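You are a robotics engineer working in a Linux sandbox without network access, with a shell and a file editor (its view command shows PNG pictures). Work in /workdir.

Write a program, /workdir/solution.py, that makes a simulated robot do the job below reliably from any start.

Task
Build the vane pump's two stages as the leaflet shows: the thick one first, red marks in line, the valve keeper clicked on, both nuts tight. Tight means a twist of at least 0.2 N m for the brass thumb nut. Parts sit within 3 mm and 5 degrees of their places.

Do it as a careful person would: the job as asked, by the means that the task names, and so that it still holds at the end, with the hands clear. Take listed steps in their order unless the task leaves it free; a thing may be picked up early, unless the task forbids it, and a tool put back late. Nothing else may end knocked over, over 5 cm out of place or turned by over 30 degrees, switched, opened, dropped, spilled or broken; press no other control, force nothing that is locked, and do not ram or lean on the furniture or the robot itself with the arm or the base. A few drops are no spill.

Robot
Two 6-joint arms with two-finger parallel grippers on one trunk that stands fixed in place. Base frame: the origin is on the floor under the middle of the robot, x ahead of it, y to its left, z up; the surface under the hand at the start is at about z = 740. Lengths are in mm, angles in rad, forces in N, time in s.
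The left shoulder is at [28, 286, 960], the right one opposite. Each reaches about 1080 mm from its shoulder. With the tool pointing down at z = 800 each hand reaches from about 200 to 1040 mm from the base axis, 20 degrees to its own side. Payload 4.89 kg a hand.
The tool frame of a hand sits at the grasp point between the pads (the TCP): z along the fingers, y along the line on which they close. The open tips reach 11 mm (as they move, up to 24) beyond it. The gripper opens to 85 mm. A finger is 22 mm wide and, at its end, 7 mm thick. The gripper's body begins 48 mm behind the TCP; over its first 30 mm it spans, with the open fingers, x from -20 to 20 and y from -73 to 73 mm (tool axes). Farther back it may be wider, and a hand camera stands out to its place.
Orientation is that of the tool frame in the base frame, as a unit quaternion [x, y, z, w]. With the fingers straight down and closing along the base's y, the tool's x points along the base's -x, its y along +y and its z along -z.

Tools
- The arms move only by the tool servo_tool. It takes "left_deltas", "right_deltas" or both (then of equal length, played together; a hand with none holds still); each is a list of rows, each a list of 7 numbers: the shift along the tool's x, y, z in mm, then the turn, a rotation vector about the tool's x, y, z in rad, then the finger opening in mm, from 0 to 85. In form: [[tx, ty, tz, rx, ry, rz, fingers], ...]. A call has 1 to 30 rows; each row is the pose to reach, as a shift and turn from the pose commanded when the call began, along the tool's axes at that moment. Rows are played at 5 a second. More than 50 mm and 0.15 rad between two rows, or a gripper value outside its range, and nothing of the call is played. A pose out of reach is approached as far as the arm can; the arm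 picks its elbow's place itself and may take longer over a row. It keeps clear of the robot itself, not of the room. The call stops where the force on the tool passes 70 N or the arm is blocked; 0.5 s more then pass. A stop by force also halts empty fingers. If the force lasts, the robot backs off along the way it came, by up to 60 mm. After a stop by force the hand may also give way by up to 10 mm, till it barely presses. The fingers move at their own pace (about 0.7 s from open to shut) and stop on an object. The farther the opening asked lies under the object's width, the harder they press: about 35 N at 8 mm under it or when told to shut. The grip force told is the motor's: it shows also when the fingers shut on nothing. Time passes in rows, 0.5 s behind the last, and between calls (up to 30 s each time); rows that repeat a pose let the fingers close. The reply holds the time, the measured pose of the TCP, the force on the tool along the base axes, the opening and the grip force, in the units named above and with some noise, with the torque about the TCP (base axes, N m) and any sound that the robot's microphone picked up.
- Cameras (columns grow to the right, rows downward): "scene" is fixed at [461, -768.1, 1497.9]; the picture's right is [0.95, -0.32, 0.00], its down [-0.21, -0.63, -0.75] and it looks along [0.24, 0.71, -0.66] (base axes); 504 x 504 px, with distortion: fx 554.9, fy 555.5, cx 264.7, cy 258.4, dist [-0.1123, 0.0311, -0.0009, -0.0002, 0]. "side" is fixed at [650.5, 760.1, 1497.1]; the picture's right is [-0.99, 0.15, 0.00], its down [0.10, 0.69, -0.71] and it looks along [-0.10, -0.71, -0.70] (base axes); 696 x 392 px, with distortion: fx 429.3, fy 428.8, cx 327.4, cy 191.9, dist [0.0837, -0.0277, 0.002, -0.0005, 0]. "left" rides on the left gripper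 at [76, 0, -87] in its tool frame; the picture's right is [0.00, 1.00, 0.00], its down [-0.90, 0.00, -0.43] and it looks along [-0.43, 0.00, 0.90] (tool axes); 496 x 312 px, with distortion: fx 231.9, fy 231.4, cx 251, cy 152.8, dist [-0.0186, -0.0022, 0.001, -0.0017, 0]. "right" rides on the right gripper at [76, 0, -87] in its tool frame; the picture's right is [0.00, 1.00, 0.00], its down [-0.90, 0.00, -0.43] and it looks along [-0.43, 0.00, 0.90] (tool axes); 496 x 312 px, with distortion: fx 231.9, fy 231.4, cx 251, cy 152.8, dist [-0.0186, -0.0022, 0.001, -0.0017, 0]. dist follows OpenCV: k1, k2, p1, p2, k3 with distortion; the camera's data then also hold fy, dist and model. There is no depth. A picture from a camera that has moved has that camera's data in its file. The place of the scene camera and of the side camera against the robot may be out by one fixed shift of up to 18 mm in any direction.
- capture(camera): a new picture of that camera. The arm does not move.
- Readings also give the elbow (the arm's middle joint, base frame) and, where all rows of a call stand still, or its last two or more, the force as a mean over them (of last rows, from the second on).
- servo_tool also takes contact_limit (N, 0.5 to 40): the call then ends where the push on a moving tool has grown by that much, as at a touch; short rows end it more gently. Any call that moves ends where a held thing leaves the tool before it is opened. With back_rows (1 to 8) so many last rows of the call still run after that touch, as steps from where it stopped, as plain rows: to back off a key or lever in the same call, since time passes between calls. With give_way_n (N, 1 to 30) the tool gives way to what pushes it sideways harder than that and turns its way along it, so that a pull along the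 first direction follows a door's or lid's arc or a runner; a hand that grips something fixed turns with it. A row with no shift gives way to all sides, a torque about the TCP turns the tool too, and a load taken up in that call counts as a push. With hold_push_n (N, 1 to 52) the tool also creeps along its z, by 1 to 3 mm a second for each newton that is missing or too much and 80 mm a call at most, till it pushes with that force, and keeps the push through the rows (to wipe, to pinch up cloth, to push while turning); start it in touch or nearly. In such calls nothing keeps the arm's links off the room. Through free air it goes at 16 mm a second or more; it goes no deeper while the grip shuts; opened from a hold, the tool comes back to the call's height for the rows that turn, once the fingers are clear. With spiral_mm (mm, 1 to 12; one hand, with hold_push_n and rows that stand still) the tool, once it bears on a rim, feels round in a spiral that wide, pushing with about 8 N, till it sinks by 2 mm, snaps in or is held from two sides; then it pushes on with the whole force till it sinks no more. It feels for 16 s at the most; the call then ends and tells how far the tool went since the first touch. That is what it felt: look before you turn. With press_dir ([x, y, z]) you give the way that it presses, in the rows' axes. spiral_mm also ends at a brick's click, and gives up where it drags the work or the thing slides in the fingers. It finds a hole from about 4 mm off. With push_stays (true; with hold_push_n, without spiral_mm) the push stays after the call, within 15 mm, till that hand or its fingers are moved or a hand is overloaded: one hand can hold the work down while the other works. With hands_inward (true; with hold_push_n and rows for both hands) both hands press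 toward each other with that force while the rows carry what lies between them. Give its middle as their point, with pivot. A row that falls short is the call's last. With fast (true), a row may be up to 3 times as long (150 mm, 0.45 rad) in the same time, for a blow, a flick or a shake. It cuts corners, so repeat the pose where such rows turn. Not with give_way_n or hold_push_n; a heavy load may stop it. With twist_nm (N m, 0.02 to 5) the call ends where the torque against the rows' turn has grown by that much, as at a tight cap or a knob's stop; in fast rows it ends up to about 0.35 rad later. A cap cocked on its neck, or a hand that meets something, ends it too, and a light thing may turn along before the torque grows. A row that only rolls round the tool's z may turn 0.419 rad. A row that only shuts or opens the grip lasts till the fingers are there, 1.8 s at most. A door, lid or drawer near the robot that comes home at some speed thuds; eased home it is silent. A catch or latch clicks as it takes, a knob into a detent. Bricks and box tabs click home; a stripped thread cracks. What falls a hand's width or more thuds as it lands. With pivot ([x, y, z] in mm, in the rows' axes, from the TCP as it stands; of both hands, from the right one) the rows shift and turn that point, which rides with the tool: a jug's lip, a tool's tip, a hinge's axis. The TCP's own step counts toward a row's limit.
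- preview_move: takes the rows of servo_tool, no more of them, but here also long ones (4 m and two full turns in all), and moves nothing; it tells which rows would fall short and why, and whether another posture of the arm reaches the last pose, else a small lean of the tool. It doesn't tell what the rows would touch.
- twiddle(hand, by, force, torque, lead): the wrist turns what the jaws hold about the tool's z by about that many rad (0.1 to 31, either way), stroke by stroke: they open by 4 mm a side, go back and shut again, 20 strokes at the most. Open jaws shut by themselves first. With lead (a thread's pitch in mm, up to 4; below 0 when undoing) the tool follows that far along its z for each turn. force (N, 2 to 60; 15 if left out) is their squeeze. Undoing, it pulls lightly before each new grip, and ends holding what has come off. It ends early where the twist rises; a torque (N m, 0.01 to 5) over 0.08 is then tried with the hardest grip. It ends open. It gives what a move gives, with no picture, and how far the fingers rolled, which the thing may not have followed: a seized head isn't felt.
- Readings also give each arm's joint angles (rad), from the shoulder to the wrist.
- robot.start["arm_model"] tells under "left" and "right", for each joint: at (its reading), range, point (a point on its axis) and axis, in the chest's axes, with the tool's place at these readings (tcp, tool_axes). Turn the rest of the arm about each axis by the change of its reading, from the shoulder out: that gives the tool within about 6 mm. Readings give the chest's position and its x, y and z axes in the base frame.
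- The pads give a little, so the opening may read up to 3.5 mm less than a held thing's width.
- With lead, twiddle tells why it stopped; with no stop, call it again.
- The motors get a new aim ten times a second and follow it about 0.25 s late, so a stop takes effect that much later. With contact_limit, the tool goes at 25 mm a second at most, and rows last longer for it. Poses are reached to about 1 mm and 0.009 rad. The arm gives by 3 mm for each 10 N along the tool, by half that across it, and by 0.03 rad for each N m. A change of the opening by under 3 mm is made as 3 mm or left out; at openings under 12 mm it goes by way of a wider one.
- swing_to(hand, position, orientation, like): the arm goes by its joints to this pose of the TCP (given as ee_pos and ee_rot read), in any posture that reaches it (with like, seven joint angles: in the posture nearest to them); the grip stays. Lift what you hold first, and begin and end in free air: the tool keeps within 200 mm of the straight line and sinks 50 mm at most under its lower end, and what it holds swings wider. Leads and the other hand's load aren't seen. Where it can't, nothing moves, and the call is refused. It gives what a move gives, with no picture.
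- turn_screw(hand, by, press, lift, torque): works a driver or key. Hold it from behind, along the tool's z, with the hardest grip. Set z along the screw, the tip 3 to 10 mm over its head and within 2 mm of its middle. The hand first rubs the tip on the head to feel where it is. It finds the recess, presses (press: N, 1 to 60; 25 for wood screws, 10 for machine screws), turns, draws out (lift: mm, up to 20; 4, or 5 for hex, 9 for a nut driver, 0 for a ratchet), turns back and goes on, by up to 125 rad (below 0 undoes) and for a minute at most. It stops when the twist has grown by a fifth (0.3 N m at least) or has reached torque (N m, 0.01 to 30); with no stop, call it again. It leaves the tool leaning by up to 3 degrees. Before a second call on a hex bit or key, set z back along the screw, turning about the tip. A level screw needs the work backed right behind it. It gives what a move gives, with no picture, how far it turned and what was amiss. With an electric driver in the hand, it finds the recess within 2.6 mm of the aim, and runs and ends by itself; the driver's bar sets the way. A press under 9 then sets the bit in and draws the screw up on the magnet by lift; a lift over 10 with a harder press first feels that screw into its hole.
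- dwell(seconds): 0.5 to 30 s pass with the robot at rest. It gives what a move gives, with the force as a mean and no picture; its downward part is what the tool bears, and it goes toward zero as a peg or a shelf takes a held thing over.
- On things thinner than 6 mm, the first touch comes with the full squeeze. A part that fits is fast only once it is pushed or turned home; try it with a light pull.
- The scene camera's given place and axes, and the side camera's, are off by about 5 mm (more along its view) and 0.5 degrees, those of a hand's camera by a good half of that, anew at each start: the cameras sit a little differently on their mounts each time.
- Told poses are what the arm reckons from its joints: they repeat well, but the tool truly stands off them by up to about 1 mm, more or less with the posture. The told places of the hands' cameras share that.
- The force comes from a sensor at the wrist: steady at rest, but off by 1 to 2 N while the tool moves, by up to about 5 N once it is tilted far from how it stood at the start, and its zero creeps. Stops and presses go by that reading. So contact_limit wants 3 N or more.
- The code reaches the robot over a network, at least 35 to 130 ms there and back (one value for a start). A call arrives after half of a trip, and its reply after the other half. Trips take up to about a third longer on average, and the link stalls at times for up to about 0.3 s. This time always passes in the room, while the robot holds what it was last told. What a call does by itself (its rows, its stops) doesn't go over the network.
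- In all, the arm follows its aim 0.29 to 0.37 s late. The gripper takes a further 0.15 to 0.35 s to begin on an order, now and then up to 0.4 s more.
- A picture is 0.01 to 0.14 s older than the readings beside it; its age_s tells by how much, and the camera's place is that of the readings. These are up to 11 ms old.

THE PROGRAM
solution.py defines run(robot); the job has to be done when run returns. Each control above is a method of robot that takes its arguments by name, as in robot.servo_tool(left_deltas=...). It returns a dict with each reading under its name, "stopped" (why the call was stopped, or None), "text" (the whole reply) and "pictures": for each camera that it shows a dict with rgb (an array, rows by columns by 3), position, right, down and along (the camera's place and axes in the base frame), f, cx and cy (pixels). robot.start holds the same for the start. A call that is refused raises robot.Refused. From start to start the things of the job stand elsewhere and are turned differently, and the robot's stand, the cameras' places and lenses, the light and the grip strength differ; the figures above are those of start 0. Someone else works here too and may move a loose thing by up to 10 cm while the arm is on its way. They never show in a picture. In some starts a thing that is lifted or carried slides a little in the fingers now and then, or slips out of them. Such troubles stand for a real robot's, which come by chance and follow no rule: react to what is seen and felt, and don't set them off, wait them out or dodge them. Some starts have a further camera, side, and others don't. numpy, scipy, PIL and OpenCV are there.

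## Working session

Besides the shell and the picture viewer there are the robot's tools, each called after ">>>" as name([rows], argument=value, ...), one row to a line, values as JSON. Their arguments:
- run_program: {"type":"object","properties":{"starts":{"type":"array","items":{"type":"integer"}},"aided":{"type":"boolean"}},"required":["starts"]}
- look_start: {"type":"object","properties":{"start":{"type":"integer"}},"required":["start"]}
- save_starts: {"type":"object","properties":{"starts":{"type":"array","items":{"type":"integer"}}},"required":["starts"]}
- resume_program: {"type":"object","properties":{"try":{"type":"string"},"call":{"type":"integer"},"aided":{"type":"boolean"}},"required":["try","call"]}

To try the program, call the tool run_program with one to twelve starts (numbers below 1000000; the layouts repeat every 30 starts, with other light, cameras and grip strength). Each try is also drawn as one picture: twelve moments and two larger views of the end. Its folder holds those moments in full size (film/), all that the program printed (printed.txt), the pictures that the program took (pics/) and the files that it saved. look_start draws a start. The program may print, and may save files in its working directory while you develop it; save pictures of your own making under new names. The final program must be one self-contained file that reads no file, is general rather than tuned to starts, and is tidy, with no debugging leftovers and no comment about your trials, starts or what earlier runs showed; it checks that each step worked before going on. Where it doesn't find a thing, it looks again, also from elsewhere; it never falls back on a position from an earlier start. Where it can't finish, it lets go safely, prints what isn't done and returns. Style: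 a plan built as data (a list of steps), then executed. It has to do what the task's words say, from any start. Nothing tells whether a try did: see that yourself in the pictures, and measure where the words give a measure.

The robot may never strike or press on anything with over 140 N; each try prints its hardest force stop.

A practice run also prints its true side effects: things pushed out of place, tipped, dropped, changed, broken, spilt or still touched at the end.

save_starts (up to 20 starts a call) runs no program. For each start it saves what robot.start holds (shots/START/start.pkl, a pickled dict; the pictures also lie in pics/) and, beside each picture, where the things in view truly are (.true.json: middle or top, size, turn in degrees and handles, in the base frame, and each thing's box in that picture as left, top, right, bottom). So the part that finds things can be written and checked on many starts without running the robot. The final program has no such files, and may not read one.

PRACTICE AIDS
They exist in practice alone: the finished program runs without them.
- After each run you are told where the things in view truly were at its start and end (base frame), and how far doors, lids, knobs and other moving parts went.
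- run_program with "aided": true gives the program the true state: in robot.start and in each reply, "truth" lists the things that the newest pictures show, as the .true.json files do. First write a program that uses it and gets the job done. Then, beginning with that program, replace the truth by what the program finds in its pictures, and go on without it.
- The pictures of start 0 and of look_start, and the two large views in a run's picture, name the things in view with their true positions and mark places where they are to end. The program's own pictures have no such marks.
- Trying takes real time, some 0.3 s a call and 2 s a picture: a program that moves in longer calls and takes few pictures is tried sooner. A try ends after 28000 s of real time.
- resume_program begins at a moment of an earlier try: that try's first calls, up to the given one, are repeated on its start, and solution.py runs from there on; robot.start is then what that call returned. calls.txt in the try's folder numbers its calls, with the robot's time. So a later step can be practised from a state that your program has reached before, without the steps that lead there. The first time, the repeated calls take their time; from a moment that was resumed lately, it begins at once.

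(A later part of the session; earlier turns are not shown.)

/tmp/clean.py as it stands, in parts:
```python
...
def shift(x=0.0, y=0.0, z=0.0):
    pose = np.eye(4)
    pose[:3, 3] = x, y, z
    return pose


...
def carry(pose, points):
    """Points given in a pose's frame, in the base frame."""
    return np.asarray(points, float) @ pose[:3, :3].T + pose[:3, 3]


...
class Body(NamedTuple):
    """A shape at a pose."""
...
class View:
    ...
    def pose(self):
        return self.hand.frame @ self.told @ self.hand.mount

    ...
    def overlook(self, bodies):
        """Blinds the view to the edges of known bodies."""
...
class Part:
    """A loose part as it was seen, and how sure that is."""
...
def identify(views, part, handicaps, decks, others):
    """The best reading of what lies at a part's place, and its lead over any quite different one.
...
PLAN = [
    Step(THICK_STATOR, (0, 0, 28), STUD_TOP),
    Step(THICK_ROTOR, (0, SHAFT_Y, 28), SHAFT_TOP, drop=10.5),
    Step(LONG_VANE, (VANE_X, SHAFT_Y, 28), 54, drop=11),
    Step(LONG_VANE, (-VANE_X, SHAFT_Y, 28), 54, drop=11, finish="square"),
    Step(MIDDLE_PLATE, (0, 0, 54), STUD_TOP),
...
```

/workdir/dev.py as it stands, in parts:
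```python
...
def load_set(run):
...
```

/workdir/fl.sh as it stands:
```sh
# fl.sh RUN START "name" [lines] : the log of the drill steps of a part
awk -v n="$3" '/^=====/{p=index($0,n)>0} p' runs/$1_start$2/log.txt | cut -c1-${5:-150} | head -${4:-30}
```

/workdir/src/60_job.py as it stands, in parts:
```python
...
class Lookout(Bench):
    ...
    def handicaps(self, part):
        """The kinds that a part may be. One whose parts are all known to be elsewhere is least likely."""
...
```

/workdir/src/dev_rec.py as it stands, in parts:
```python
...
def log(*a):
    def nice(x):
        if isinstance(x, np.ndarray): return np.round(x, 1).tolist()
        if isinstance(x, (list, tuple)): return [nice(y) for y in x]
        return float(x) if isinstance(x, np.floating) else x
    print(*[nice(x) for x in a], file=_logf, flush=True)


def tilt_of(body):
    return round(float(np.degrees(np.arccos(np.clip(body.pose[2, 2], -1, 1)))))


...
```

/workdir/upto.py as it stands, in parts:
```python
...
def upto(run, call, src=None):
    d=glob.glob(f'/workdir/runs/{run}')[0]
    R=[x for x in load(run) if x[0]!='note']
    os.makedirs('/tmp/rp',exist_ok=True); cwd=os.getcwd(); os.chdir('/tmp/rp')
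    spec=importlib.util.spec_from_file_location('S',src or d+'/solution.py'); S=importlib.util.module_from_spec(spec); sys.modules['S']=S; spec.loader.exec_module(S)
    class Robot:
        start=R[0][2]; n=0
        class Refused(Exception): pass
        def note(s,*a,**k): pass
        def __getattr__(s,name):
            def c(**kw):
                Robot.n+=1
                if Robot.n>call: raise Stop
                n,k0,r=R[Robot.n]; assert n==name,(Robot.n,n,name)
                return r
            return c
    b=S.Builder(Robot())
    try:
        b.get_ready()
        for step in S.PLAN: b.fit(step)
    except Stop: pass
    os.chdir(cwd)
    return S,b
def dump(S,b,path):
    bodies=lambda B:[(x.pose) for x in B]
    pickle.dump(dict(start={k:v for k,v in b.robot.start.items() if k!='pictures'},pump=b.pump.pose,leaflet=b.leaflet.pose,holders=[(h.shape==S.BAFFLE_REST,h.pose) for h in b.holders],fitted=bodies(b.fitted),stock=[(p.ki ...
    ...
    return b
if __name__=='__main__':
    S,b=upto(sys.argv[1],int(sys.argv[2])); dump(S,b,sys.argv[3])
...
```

```bash
cd /workdir && cat t39.py; echo ------; cat t40.py; df -h /workdir | tail -1; sed -n '/^def identify/,$p' src/35_search.py
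```

```text
import numpy as np, solution as S, time
from dev import *
D=load_set('021_start18'); job=D['job']; R=load('021_start18')
job.hands=[S.Hand(Fake(R[0][2]),s) for s in('left','right')]; job.busy=job.hands[0]
c=[c for c in D['cases'] if c['label']=='inspect'][0]; t0=time.time()
for v in c['views']: v.overlook([job.pump]); v.overlook([])
print('overlook',time.time()-t0)
for kind,idx in ((S.END_PLATE,1),(S.THIN_STATOR,1),(S.THICK_STATOR,1)):
    body=S.Body(kind.shape,S.placed(520,250,740,0.7)@S.rests(kind)[idx][0])
    for k in range(4):
        t0=time.time(); h=job.plan_righting(S.Part(kind,body,0.5)); print(kind.name,S.tilt_of(body),round(h.cost,1),h.width and round(h.width,1),h.end is not None and (h.end[2,2].round(2),round(np.ptp(S.Body(kind.shape,h.end).skin[:,2]))),round(time.time()-t0,1))
        if h.end is None or abs(h.end[2,2])>0.99 and (kind.reversible or h.end[2,2]>0): break
        body=S.Body(kind.shape,h.end)
------
import numpy as np, solution as S, cv2
from dev import *
ims=[]
for run in ('021_start15','021_start18','021_start21'):
    D=load_set(run); job=D['job']; p=job.pump.pose[:3,3]
    xs=np.arange(330,-380,-1.5); ys=np.arange(-300,-720,-1.5); G=np.stack(np.meshgrid(p[0]+xs,p[1]+ys,[740.],indexing='ij'),-1)[:,:,0]
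    best=np.full(G.shape[:2],1e9); im=np.zeros((*G.shape[:2],3),np.uint8)
    for v in D['first']:
        px=v.project(G); ok=v.inside(px)&(S.sample(v.open_sight,px)>0.9); d=np.where(ok,np.linalg.norm(G-v.eye,axis=2),1e9)
        m=d<best; im[m]=S.sample(v.rgb,px)[m]; best=np.minimum(best,d)
    im=np.clip(im*(120/np.median(im[im>0])),0,255).astype(np.uint8)
    for y in (-400,-450,-500,-550): c=int((-300-y)/1.5); cv2.line(im,(c,0),(c,999),(255,0,0),1); cv2.putText(im,str(y),(c-16,12),0,.35,(255,255,0),1)
    for x in (200,100,0,-100,-200,-300): r=int((330-x)/1.5); cv2.line(im,(0,r),(20,r),(255,0,0),1); cv2.putText(im,str(x),(0,r-2),0,.35,(255,255,0),1)
    ims.append(im)
save('film',grid(ims,3),1.4)
/dev/vda        252G   14G   68G  17% /
def identify(views, part, handicaps, decks, others):
    """The best reading of what lies at a part's place, and its lead over any quite different one.

    Each kind that it may be has its handicap, and level poses go before leaning ones.
    """
    scores = {}

    def consider(kind, body, twist=np.zeros(6), free=ON_TABLE):
        body = Body(body.shape, nudged(body.pose, twist, body.middle))
        seen = judge(views, kind, body, others, free, (5, 4, 3, 2, 1.5, 1.5), len(views))
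        covered = np.mean([cover(view, kind, seen.body) for view in views]) if views and kind.colour.hue else 0
        doubt = handicaps[kind] + 0.06 * (free is ANY_WAY) + buried(seen.body, others)
        scores[seen] = seen.merit + 1.5 * covered - doubt

    def leading(count):
        return sorted(scores, key=scores.get, reverse=True)[:count]

    def differs(seen):
        along = seen.body.pose[:3, 2] @ best.body.pose[:3, 2]
        return seen.kind != best.kind or (abs(along) if best.kind.reversible else along) < 0.8

    consider(part.kind, part.body)
    for kind in handicaps:
        for bodies in guesses(views, kind, decks, part.body.middle, 20):
            for body in itertools.islice((body for body in bodies[:3] if not buried(body, others)), 2):
                for yaw in np.arange(6 if abs(body.pose[2, 2]) < 0.9 else 1) * np.pi / 6:
                    consider(kind, body, np.r_[0, 0, 0, yaw * Z])
    for seen, twist in itertools.product(leading(4), freedom((5 * X, -5 * X, 5 * Y, -5 * Y)).T):
        consider(seen.kind, seen.body, twist)
    for seen in leading(5):
        consider(seen.kind, seen.body, free=ANY_WAY)
    for seen, rise in itertools.product(leading(2), (-6, 0, 6)):
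        consider(seen.kind, Body(seen.kind.shape, raised(seen.body.pose, rise)), free=ANY_WAY)
    best, = leading(1)
    return best, scores[best] - max((scores[seen] for seen in scores if differs(seen)), default=0)
```

```bash
cd /workdir && cat > audit.sh <<'EOF'
# audit.sh RUN : per drop, the number of calls and picks it took
for d in runs/$1_start*; do awk -v d=$d '/^=====/{ if(h!="" && dr) printf "%s %-16s calls %4d holds %2d seeks %d inspects %d nohold %d stops %d\n", d, name, $NF-c0, ho, se, ins, nh, st; name=$2" "$3; c0=$NF; h=$0; dr=0; ho=0; se=0; ins=0; nh=0; st=0} /^SLIPPED/{dr++} /^hold/{ho++} /^seek/{se++} /^inspect/{ins++} /^NO HOLD/{nh++} /^descent stopped/{st++} END{ if(dr) printf "%s %-16s last       holds %2d seeks %d inspects %d nohold %d stops %d\n", d, name, ho, se, ins, nh, st}' $d/log.txt; done
EOF
sh audit.sh 051
```

```text
runs/051_start100 thick stator     calls  100 holds  2 seeks 1 inspects 3 nohold 0 stops 0
runs/051_start100 thick rotor      calls  155 holds  3 seeks 2 inspects 5 nohold 0 stops 0
runs/051_start100 long vane        calls   92 holds  2 seeks 1 inspects 3 nohold 0 stops 0
runs/051_start100 long vane        calls   47 holds  2 seeks 0 inspects 3 nohold 0 stops 0
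runs/051_start100 short vane       calls  134 holds  3 seeks 1 inspects 4 nohold 0 stops 0
runs/051_start100 oil baffle       calls  103 holds  2 seeks 1 inspects 3 nohold 0 stops 0
runs/051_start100 thumb nut        calls  105 holds  2 seeks 1 inspects 3 nohold 0 stops 0
runs/051_start101 thick stator     calls  111 holds  2 seeks 1 inspects 3 nohold 0 stops 0
runs/051_start101 long vane        calls   93 holds  2 seeks 1 inspects 3 nohold 0 stops 0
runs/051_start101 thin stator      calls  101 holds  2 seeks 1 inspects 3 nohold 0 stops 0
runs/051_start101 short vane       calls   95 holds  2 seeks 1 inspects 3 nohold 0 stops 0
runs/051_start101 end plate        calls   95 holds  2 seeks 1 inspects 3 nohold 0 stops 0
runs/051_start101 oil baffle       calls   93 holds  2 seeks 1 inspects 3 nohold 0 stops 0
runs/051_start101 inlet strainer   last       holds  4 seeks 1 inspects 5 nohold 0 stops 0
runs/051_start102 thick stator     calls   57 holds  2 seeks 0 inspects 3 nohold 0 stops 0
runs/051_start102 thick rotor      calls  328 holds 11 seeks 5 inspects 17 nohold 1 stops 0
runs/051_start102 thin stator      calls  101 holds  2 seeks 1 inspects 3 nohold 0 stops 0
runs/051_start102 short vane       calls  115 holds  3 seeks 1 inspects 4 nohold 0 stops 0
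runs/051_start102 end plate        calls  110 holds  3 seeks 1 inspects 5 nohold 0 stops 0
runs/051_start102 valve keeper     calls   90 holds  2 seeks 1 inspects 3 nohold 0 stops 0
runs/051_start102 oil baffle       calls  108 holds  3 seeks 1 inspects 5 nohold 0 stops 0
runs/051_start102 thumb nut        calls   63 holds  2 seeks 0 inspects 3 nohold 0 stops 0
runs/051_start103 thick stator     calls   55 holds  2 seeks 0 inspects 3 nohold 0 stops 0
runs/051_start103 long vane        calls  113 holds  3 seeks 1 inspects 4 nohold 0 stops 0
runs/051_start104 thick stator     calls  105 holds  2 seeks 1 inspects 3 nohold 0 stops 0
runs/051_start104 thick rotor      calls  142 holds  4 seeks 1 inspects 5 nohold 0 stops 0
runs/051_start104 long vane        calls   80 holds  3 seeks 0 inspects 6 nohold 0 stops 0
runs/051_start104 middle plate     calls  193 holds  3 seeks 3 inspects 6 nohold 0 stops 0
runs/051_start104 thin rotor       calls  247 holds  9 seeks 2 inspects 12 nohold 0 stops 2
runs/051_start104 end plate        calls   95 holds  2 seeks 1 inspects 3 nohold 0 stops 0
runs/051_start104 exhaust valve    calls  108 holds  3 seeks 1 inspects 4 nohold 0 stops 0
runs/051_start104 valve keeper     calls  160 holds  4 seeks 1 inspects 6 nohold 0 stops 0
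runs/051_start104 spacer sleeve    calls  110 holds  3 seeks 1 inspects 4 nohold 0 stops 0
runs/051_start104 spacer sleeve    calls   69 holds  3 seeks 0 inspects 4 nohold 0 stops 0
runs/051_start104 oil baffle       calls  105 holds  2 seeks 1 inspects 3 nohold 0 stops 0
runs/051_start104 inlet strainer   last       holds  3 seeks 1 inspects 4 nohold 0 stops 0
runs/051_start105 long vane        calls   48 holds  2 seeks 0 inspects 3 nohold 0 stops 0
runs/051_start105 middle plate     calls   84 holds  2 seeks 1 inspects 3 nohold 0 stops 0
runs/051_start105 thin rotor       calls   84 holds  2 seeks 1 inspects 3 nohold 0 stops 0
runs/051_start105 end plate        calls   97 holds  2 seeks 1 inspects 3 nohold 0 stops 0
runs/051_start105 valve keeper     last       holds 20 seeks 1 inspects 40 nohold 0 stops 0
runs/051_start106 thick stator     calls   60 holds  2 seeks 0 inspects 3 nohold 0 stops 0
runs/051_start106 middle plate     calls   87 holds  2 seeks 1 inspects 3 nohold 0 stops 0
runs/051_start106 end plate        calls   88 holds  2 seeks 1 inspects 3 nohold 0 stops 0
runs/051_start106 exhaust valve    calls   62 holds  2 seeks 0 inspects 4 nohold 0 stops 0
runs/051_start106 spacer sleeve    calls   83 holds  2 seeks 1 inspects 3 nohold 0 stops 0
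runs/051_start106 spacer sleeve    calls  202 holds 10 seeks 1 inspects 11 nohold 1 stops 0
runs/051_start106 oil baffle       calls   85 holds  2 seeks 1 inspects 3 nohold 0 stops 0
runs/051_start107 thick rotor      calls  332 holds 14 seeks 3 inspects 19 nohold 2 stops 0
runs/051_start107 long vane        calls  116 holds  2 seeks 1 inspects 5 nohold 0 stops 0
runs/051_start107 long vane        calls  401 holds 10 seeks 4 inspects 18 nohold 1 stops 0
runs/051_start107 middle plate     calls   94 holds  2 seeks 1 inspects 3 nohold 0 stops 0
runs/051_start107 thin stator      calls   58 holds  2 seeks 0 inspects 3 nohold 0 stops 0
runs/051_start107 thin rotor       calls  165 holds  4 seeks 2 inspects 6 nohold 1 stops 0
runs/051_start107 exhaust valve    calls   94 holds  4 seeks 0 inspects 5 nohold 0 stops 0
runs/051_start107 oil baffle       calls  136 holds  4 seeks 1 inspects 7 nohold 0 stops 0
runs/051_start107 thumb nut        calls  116 holds  2 seeks 1 inspects 3 nohold 0 stops 0
runs/051_start107 thumb nut        calls   91 holds  3 seeks 0 inspects 5 nohold 0 stops 0
```

```bash
cd /workdir && F='^(descent \[|gauge|grip|down|lower|spiral|  !)'; sh fl.sh 051 102 "thick rotor" 200 175 | grep -v -E "$F" | head -60; echo; sh fl.sh 051 107 "thick rotor" 200 175 | grep -v -E "$F" | head -62
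```

```text
===== thick rotor call 111
inspect thick rotor 0.68 0 [526.5, 247.6, 752.6] lead 0.52 TRUE [-0.5, -0.6, 0.4] yaw 0 tilt 0
hold left 3.3 seat width 35.5 tool [-0.0, 0.0, 40.5] [0.0, 0.0, -1.0]
hover 0.76 [-0.6, 0.8, 0.0]
DROP row 18 of 32 tilt -0.0
SLIPPED [554.7, 141.2, 931.2]
inspect thick rotor 0.06 90 [548.7, 269.0, 757.9] lead 0.03 TRUE [-124.7, -102.0, -8.9] yaw 157 tilt 0
seek False [[[619.1, 65.9, 767.9], 0.38, 90], [[871.6, 485.9, 757.9], 0.24, 90], [[645.4, 134.8, 753.1], 0.23, 0]] ['TRUE', [[[640.0, 135.0, 758.0], 20]]]
inspect thick rotor 0.39 87 [620.9, 75.6, 757.7] lead 0.19 TRUE [19.1, 59.4, 0.3] yaw -84 tilt 20
hold right 0.0 ['to', [640.1, -139.6, 740.0], 1.0] width 35.7 tool [-0.1, 17.3, 23.7] [0.01, -0.85, -0.53]
hover -0.0 [0.7, 0.5, 0.0]
inspect thick rotor 0.46 93 [620.6, 53.2, 754.0] lead 0.27 TRUE [19.4, 81.8, 4.0] yaw -83 tilt 20
hold right 37.9 ['to', [621.2, -146.0, 759.4], -0.1] width 35.8 tool [0.6, 20.5, 11.6] [-0.03, -1.0, 0.06]
hover 0.1 [-2.1, 0.1, 0.0]
inspect thick rotor 0.0 93 [620.6, 53.2, 754.0] lead 0.0 TRUE [19.4, 81.8, 4.0] yaw -83 tilt 20
seek False [[[619.3, 65.2, 767.9], 0.38, 90], [[645.4, 134.8, 753.1], 0.22, 0], [[331.8, -571.3, 757.9], 0.21, 90], [[868.0, 485.8, 757.9], 0.19, 90]] ['TRUE', [[[640.0, 135.0
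inspect thick rotor 0.36 90 [621.6, 84.9, 767.9] lead 0.18 TRUE [18.4, 50.1, -9.9] yaw 6 tilt 20
hold right -1.6 ['to', [640.1, -139.6, 740.0], 1.0] width 35.8 tool [-17.8, -0.0, 23.1] [0.87, -0.0, -0.5]
hover -0.08 [3.4, -0.1, 0.0]
inspect thick rotor 0.35 88 [620.8, 62.5, 767.0] lead 0.14 TRUE [19.2, 72.5, -9.0] yaw -58 tilt 20
hold right -2.5 ['to', [640.1, -139.6, 740.0], 1.0] width 35.8 tool [-17.4, 1.4, 23.5] [0.85, -0.07, -0.52]
hover -0.06 [3.1, 0.3, 0.0]
inspect thick rotor 0.45 87 [621.5, 77.1, 754.2] lead 0.17 TRUE [18.5, 57.9, 3.8] yaw -40 tilt 20
hold right 22.3 ['to', [670.1, -139.6, 740.0], 1.0] width 35.8 tool [-18.9, 1.0, 20.7] [0.92, -0.05, -0.39]
hover -0.04 [0.7, 0.3, 0.0]
inspect thick rotor 0.0 87 [621.5, 77.1, 754.2] lead 0.0 TRUE [18.5, 57.9, 3.8] yaw -40 tilt 20
seek False [[[619.3, 67.0, 767.9], 0.38, 90], [[329.7, -491.1, 757.9], 0.24, 90], [[645.3, 134.7, 753.1], 0.22, 0], [[302.5, -487.1, 757.9], 0.14, 90]] ['TRUE', [[[640.0, 135.
inspect thick rotor 0.32 90 [621.4, 83.9, 757.8] lead 0.22 TRUE [18.6, 51.1, 0.2] yaw -85 tilt 20
hold right 1.1 ['to', [640.1, -139.6, 740.0], 1.0] width 35.8 tool [-0.0, 17.8, 23.1] [-0.0, -0.87, -0.5]
NO HOLD
DRAG right 3.1 [621.4, 91.1, 799.1] [666.4, 91.1, 799.1] [0.0, 0.15, -0.99]
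seek False [[[619.3, 78.0, 767.9], 0.37, 90], [[330.4, -469.6, 757.9], 0.33, 90], [[645.2, 134.6, 753.1], 0.22, 0], [[329.9, -198.5, 757.9], 0.21, 90]] ['TRUE', [[[640.0, 135.
inspect thin rotor 0.52 90 [614.4, 55.1, 757.9] lead 0.05 TRUE [25.6, 79.9, 0.1] yaw -76 tilt 20
inspect thin rotor 0.49 90 [614.9, 50.6, 757.9] closer 0 0.25 TRUE [25.1, 84.4, 0.1] yaw -77 tilt 20
inspect thick rotor 0.27 87 [331.2, -473.4, 757.1] lead 0.15 TRUE [92.8, 640.4, -8.1] yaw -162 tilt 0
hold left 7.1 ['to', [370.8, 40.7, 766.6], -1.0] width 35.8 tool [-17.6, 5.1, 3.6] [0.86, -0.25, 0.45]
inspect thick rotor 0.27 87 [331.1, -479.0, 764.0] lead 0.16 TRUE [92.9, 646.0, -15.0] yaw -174 tilt 0
hold right 0.4 ['to', [670.1, -319.6, 740.0], 1.0] width 35.8 tool [-2.5, 18.7, 20.8] [0.12, -0.91, -0.39]
hover 0.05 [1.7, -0.2, 0.0]
inspect thick rotor 0.32 90 [330.5, -499.8, 757.9] lead 0.24 TRUE [93.5, 666.8, -8.9] yaw -175 tilt 0
hold right 38.3 ['to', [640.1, -306.8, 757.9], 0.0] width 35.8 tool [0.0, 18.9, 20.8] [-0.0, -0.92, -0.39]
hover 0.25 [-0.6, -1.6, 0.0]
inspect thick rotor 0.24 90 [307.9, -498.0, 757.7] lead 0.18 TRUE [116.1, 665.0, -8.7] yaw 96 tilt 0
seek False [[[645.3, 134.7, 753.2], 0.23, 0]] ['TRUE', [[[640.0, 135.0, 758.0], 20]]]
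inspect thick rotor 0.62 19 [640.7, 135.6, 758.4] lead 0.45 TRUE [-0.7, -0.6, -0.4] yaw 0 tilt 20
hold left 3.7 seat width 35.5 tool [-0.0, 0.0, 40.5] [0.0, 0.0, -1.0]
hover 0.68 [0.1, 0.0, 0.0]
placed 2 [0.0, 0.0, 0.0] 0.71 TRUE [-0.6, -0.4, 0.2] yaw 0 tilt 0

===== thick rotor call 103
inspect thick rotor 0.67 0 [852.8, 34.7, 753.4] lead 0.49 TRUE [-0.8, 0.3, -0.4] yaw -180 tilt 0
hold left 2.8 seat width 35.5 tool [-0.0, 0.0, 40.5] [0.0, 0.0, -1.0]
hover 0.71 [-0.2, 0.1, 0.0]
DROP row 10 of 15 tilt -0.28
SLIPPED [738.8, -23.4, 930.8]
placed 2 [-1.7, 0.0, 14.1] 0.21 TRUE [83.9, -45.7, -22.8] yaw 174 tilt 90
placed 5 [0.1, -0.0, 4.4] 0.12 TRUE [83.9, -45.7, -22.8] yaw 174 tilt 90
inspect thick rotor 0.05 90 [857.1, 39.7, 757.9] lead 0.01 TRUE [-49.1, -115.7, 0.1] yaw 179 tilt 90
seek False [[[770.1, -37.5, 767.7], 0.35, 90], [[813.2, -76.6, 752.8], 0.18, 0]] ['TRUE', [[[808.0, -76.0, 758.0], 90]]]
inspect thick rotor 0.46 90 [771.4, -26.9, 757.9] lead 0.19 TRUE [36.6, -49.1, 0.1] yaw -9 tilt 90
hold right 36.7 ['to', [509.5, -143.9, 757.9], 0.0] width 35.8 tool [-0.0, 20.5, 12.8] [0.0, -1.0, -0.0]
hover 0.12 [0.8, -0.1, 0.0]
inspect thick rotor 0.47 90 [772.9, -48.9, 757.9] lead 0.21 TRUE [35.1, -27.1, 0.1] yaw -10 tilt 90
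hold left 40.2 ['to', [621.7, 126.1, 757.9], 0.0] width 35.8 tool [-0.0, 20.5, 12.8] [0.0, -1.0, -0.0]
hover 0.12 [-1.2, -0.8, 0.0]
inspect thick rotor 0.29 90 [771.8, -41.1, 757.6] lead 0.02 TRUE [36.2, -34.9, 0.4] yaw -5 tilt 90
inspect thick rotor 0.39 90 [771.7, -23.4, 757.8] closer 0 0.12 TRUE [36.3, -52.6, 0.2] yaw 83 tilt 90
hold left 38.5 ['to', [807.8, 119.7, 757.9], 0.0] width 35.8 tool [-20.5, 0.0, 19.8] [1.0, -0.0, -0.0]
hover 0.02 [-1.3, 0.9, 0.0]
inspect thick rotor 0.36 90 [771.7, -42.3, 757.9] lead 0.13 TRUE [36.3, -33.7, 0.1] yaw -7 tilt 90
hold left 39.2 ['to', [621.7, 126.1, 757.9], 0.0] width 35.8 tool [-0.0, 20.5, 12.8] [0.0, -1.0, -0.0]
hover 0.14 [-0.7, 0.7, 0.0]
inspect thick rotor 0.33 90 [771.4, -22.2, 767.8] lead 0.09 TRUE [36.6, -53.8, -9.8] yaw 83 tilt 90
inspect thick rotor 0.38 90 [771.7, -19.2, 757.8] closer 0 0.14 TRUE [36.3, -56.8, 0.2] yaw 172 tilt 90
hold left 39.0 ['to', [807.8, 119.7, 757.9], 0.0] width 35.8 tool [-0.0, 20.5, 12.8] [-0.0, -1.0, -0.0]
hover 0.1 [-0.8, -0.4, 0.0]
inspect thick rotor 0.41 90 [771.5, -38.0, 757.8] lead 0.13 TRUE [36.5, -38.0, 0.2] yaw -15 tilt 90
hold left 40.3 ['to', [621.7, 126.1, 757.9], 0.0] width 35.8 tool [0.0, 20.5, 19.8] [-0.0, -1.0, -0.0]
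NO HOLD
DRAG left 2.8 [771.5, -45.2, 799.1] [816.5, -45.2, 799.1] [-0.0, -0.15, -0.99]
seek False [[[769.8, -37.9, 767.8], 0.37, 90], [[368.0, 518.9, 757.9], 0.31, 90], [[806.9, -88.8, 757.7], 0.16, 90]] ['TRUE', [[[808.0, -76.0, 758.0], 90]]]
inspect thick rotor 0.41 87 [771.9, -30.9, 754.4] lead 0.16 TRUE [36.1, -45.1, 3.6] yaw -9 tilt 90
hold right 35.9 ['to', [509.5, -143.9, 757.9], 0.1] width 35.8 tool [-2.7, 20.3, 13.9] [0.13, -0.99, -0.05]
hover -0.01 [0.5, 0.2, 0.0]
inspect thick rotor 0.0 87 [771.9, -30.9, 754.4] lead 0.0 TRUE [36.1, -45.1, 3.6] yaw -9 tilt 90
inspect thick rotor 0.37 90 [348.1, 497.1, 757.9] lead 0.31 TRUE [167.9, -272.1, -8.9] yaw -97 tilt 0
hold left -3.7 ['to', [610.6, 209.7, 740.0], 1.0] width 35.8 tool [0.0, 17.8, 23.1] [-0.0, -0.87, -0.5]
hover 0.08 [0.8, 1.1, 0.0]
inspect thick rotor 0.33 79 [344.5, 483.9, 738.8] lead 0.18 TRUE [171.5, -258.9, 10.2] yaw -101 tilt 0
hold none
NO HOLD
DRAG right -0.9 [341.4, 485.9, 781.2] [363.9, 446.9, 781.2] [0.0, 0.39, -0.92]
seek False [[[769.8, -37.0, 767.8], 0.37, 90], [[808.4, -76.3, 758.1], 0.35, 90], [[1044.2, 395.0, 757.9], 0.27, 90], [[481.1, 170.6, 757.9], 0.18, 90]] ['TRUE', [[[808.0, -76
inspect thick rotor 0.43 87 [771.7, -23.7, 753.2] lead 0.16 TRUE [36.3, -52.3, 4.8] yaw -7 tilt 90
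hold left 41.8 ['to', [807.8, 119.7, 757.9], 0.0] width 35.8 tool [0.2, 20.5, 13.7] [-0.01, -1.0, -0.04]
hover -0.07 [-0.5, 0.8, 0.0]
inspect thick rotor 0.0 87 [771.7, -23.7, 753.2] lead 0.0 TRUE [36.3, -52.3, 4.8] yaw -7 tilt 90
inspect thick rotor 0.43 90 [809.1, -76.5, 758.5] lead 0.21 TRUE [-1.1, 0.5, -0.5] yaw -90 tilt 90
hold right 35.6 ['to', [694.2, -341.4, 757.9], -0.0] width 25.6 tool [-21.4, 0.0, 12.8] [1.0, -0.0, -0.0]
hover 0.54 [-0.7, 0.5, 0.0]
inspect thick rotor 0.43 90 [704.0, -331.4, 758.6] lead 0.29 TRUE [-1.0, 0.4, -0.6] yaw 85 tilt 90
hold right -4.7 ['to', [700.6, -330.3, 765.6], -1.0] width 35.8 tool [-17.8, 0.0, 2.5] [0.87, 0.0, 0.5]
hover 0.52 [0.1, 0.7, 0.0]
inspect thick rotor 0.69 0 [701.4, -329.1, 753.1] lead 0.48 TRUE [-0.4, 0.1, -0.1] yaw 0 tilt 0
hold right 3.4 seat width 35.5 tool [-0.0, 0.0, 40.5] [0.0, 0.0, -1.0]
hover 0.4 [0.2, 0.1, 0.0]
placed 2 [0.8, -0.3, -0.5] 0.72 TRUE [-0.1, 0.3, 0.2] yaw 0 tilt 0
```

```bash
cd /workdir && (time python3 mkset.py 051) 2>&1 | tail -12; cat t35.py | head -50
```

```text
051_start100 64 30
051_start101 64 30
051_start102 82 25
051_start103 14 29
051_start104 99 30
051_start105 44 25
051_start106 67 25
051_start107 93 30

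real	1m3.817s
user	1m2.755s
sys	0m1.218s
import sys, numpy as np, solution as S, cv2
from dev import *
for a in sys.argv[1:]:
    run,n=a.split(':'); D=load_set(run); job=D['job']
    c=[c for c in D['cases'] if c['n']==int(n)][0]
    part=S.Part(c['kind'],S.Body(c['kind'].shape,c['pose']),0.3)
    for V in (c['views'][:3],c['views'])[:1+(len(c['views'])>3)]:
        seen,lead=S.identify(V,part,job.handicaps(part),job.decks,job.fixtures)
        shown=[]
        for p in sorted(S.identify.all,key=lambda p:-p.merit):
            if all(p.kind!=q.kind or p.body.pose[:3,2]@q.body.pose[:3,2]<0.9 for q in shown): shown.append(p)
        print(a[-7:],len(V),' '.join(f"t{S.tilt_of(p.body)}:{p.merit:.2f}/{S.match(V,p.body,job.fixtures):.2f}/{np.mean([S.cover(v,p.kind,p.body) for v in V]):.2f}" for p in shown[:6]))
```

```bash
cd /workdir && cat > reg.py <<'EOF'
# reg.py PATTERN OUT : identify on the recorded inspections that are out of the ordinary
import sys, glob, pickle, numpy as np, solution as S
from dev import *
from multiprocessing import Pool
def cases(run):
    D=load_set(run); job=D['job']
    for c in D['cases']:
        if c['label']!='inspect': continue
        guess=S.Body(c['kind'].shape,c['pose']); word=c['name'].split()[-1]
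        T=[t for t in c['truth'] if word in t['name'] and np.linalg.norm(np.array(t['centre'])-guess.middle)<30]
        if T and T[0]['tilt']<3 and S.tilt_of(guess)<3: continue
        job.fitted=[] if run<'022' else [S.Body(s.kind.shape,job.pump.pose@S.shift(*s.seat)) for s in S.PLAN[:[s.kind for s in S.PLAN].index(c['kind'])]]
        for v in c['views']: v.overlook([job.pump,*job.fitted])
        yield job,c,S.Part(c['kind'],guess,0.3)
def verdict(c,seen):
    word=seen.kind.name.split()[-1]; mid=S.carry(seen.body.pose,[0,0,seen.kind.shape.height/2])
    T=sorted([t for t in c['truth'] if word in t['name']],key=lambda t:np.linalg.norm(np.array(t['centre'])-mid))
    if not T or np.linalg.norm(np.array(T[0]['centre'])-mid)>25: return 'ghost',None
    t=T[0]; d=np.linalg.norm(np.array(t['centre'])-mid); e=abs(t['tilt']-S.tilt_of(seen.body))
    if seen.kind.reversible: e=min(e,abs(180-t['tilt']-S.tilt_of(seen.body)))
    return ('true' if d<(5 if t['tilt']<3 or seen.kind.shape.radius<40 else 12) and e<14 and seen.kind.name.split()[0] in t['name'] else 'wrong'),t['tilt']
def work(run):
    out=[]
    for job,c,part in cases(run):
        V=c['views'][:3]; h=job.handicaps(part)
        seen,lead=S.identify(V,part,h,job.decks,job.fixtures)
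        if seen.merit>0.15 and lead<0.1 and seen.kind.shape.radius<40 and len(c['views'])>3:
            V=c['views']; seen,lead=S.identify(V,seen,h,job.decks,job.fixtures)
        out.append(dict(run=run,n=c['n'],name=seen.kind.name,pose=seen.body.pose,merit=seen.merit,lead=lead,views=len(V),tilt=S.tilt_of(seen.body),verdict=verdict(c,seen)))
    return out
if __name__=='__main__':
    runs=[f.split('/')[-1][:-4] for p in sys.argv[1].split(',') for f in sorted(glob.glob(f'sets/{p}*.pkl'))]
    with Pool(2) as p: R=sum(p.map(work,runs,1),[])
    pickle.dump(R,open(sys.argv[2],'wb'))
    for v in ('true','wrong','ghost'):
        m=np.array([r['merit'] for r in R if r['verdict'][0]==v]); print(v,len(m),np.histogram(m,[-1,.2,.27,.3,.35,.4,.45,.5,1])[0])
EOF
time timeout 3000 python3 reg.py 021,023,051 reg0.pkl
```

```text
Still running in the background as job /tmp/bash_jobs.1000/6dc7c8f83c28 (pid 12566).
```

```bash
cd /workdir && sed -i 's/^    b=S.Builder(Robot())/    if hasattr(S,"SEED"): S._rng=np.random.default_rng([S.SEED,int(Robot.start["pictures"]["left"]["rgb"].sum())])\n    b=S.Builder(Robot())/' upto.py && grep -n -m3 -A12 "^===== long vane" runs/051_start103/log.txt | cut -c1-150 | tail -32
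```

```text
34:===== long vane call 145
35-inspect long vane 0.6 0 [651.9, -126.5, 761.0] lead 0.15 TRUE [0.1, -0.5, 0.0] yaw -179 tilt 0
36-hold left 9.5 seat width 5 tool [2.3, 0.0, 41.9] [0.03, 0.0, -1.0]
37-hover 0.66 [1.1, -0.9, 0.0]
38-descent [0.0, 0.0, 0.0] [0.2, 0.9, -0.4]
39-grip 5.3 dz 0.0 30.4 [0.1, 1.0, -0.4]
40-gauge [-0.2, 0.0, -0.0] [0.0, 0.1, -0.0] 0.43 TRUE [-0.8, 0.6, 0.1] yaw -1 tilt 1
41-DROP row 5 of 15 tilt -0.0
42-SLIPPED [721.3, -0.2, 887.1]
43-inspect long vane 0.0 90 [664.0, -98.4, 760.9] lead 0.06 TRUE [-13.0, 11.4, 0.1] yaw 123 tilt 0
44-seek False [[[693.6, -29.1, 742.7], 0.58, 90]] ['TRUE', [[[651.0, -87.0, 761.0], 0], [[694.0, -30.0, 742.0], 90]]]
45-inspect long vane 0.65 90 [693.7, -29.2, 743.3] lead 0.96 TRUE [0.3, -0.8, -1.3] yaw 180 tilt 90
46-hold right 1.6 ['to', [869.8, -59.9, 765.0], -1.0] width 12.0 tool [-0.0, 25.0, 1.9] [-0.0, -0.87, 0.5]
--
62:===== long vane call 258
63-inspect long vane 0.67 0 [869.3, -59.5, 753.1] lead 0.71 TRUE [0.7, -0.5, -0.1] yaw 179 tilt 0
64-hold right -0.5 ['to', [869.8, -59.9, 740.0], 1.0] width 5.0 tool [0.0, 0.0, 34.4] [0.0, 0.0, -1.0]
65-hover 0.65 [0.1, 0.0, 0.0]
66-descent [0.0, 0.0, 0.0] [-0.4, -0.7, -0.2]
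67-grip 4.8 dz 0.0 30.4 [-0.5, -0.7, -0.1]
68-gauge [-0.4, 0.2, 0.0] [-0.0, 0.1, 0.0] 0.36 TRUE [0.2, -0.6, -1.0] yaw 180 tilt 0
69-down [0.2, -0.6, 0.9] [-0.2, -0.3, 0.3] stopped in row 7 (right hand): the force on the tool changed by as much as was asked; the commanded pose no
70-inspect long vane 0.67 0 [869.9, -59.8, 753.4] lead 0.74 TRUE [0.1, -0.2, -0.4] yaw 179 tilt 0
71-hold right -0.5 ['to', [869.8, -59.9, 740.0], 1.0] width 5.0 tool [0.0, 0.0, 34.4] [0.0, 0.0, -1.0]
72-hover 0.66 [-0.1, -0.1, 0.0]
73-descent [0.0, 0.0, 0.0] [-0.4, -0.6, 0.2]
74-grip 4.8 dz 0.0 30.4 [-0.5, -0.8, 0.3]
```

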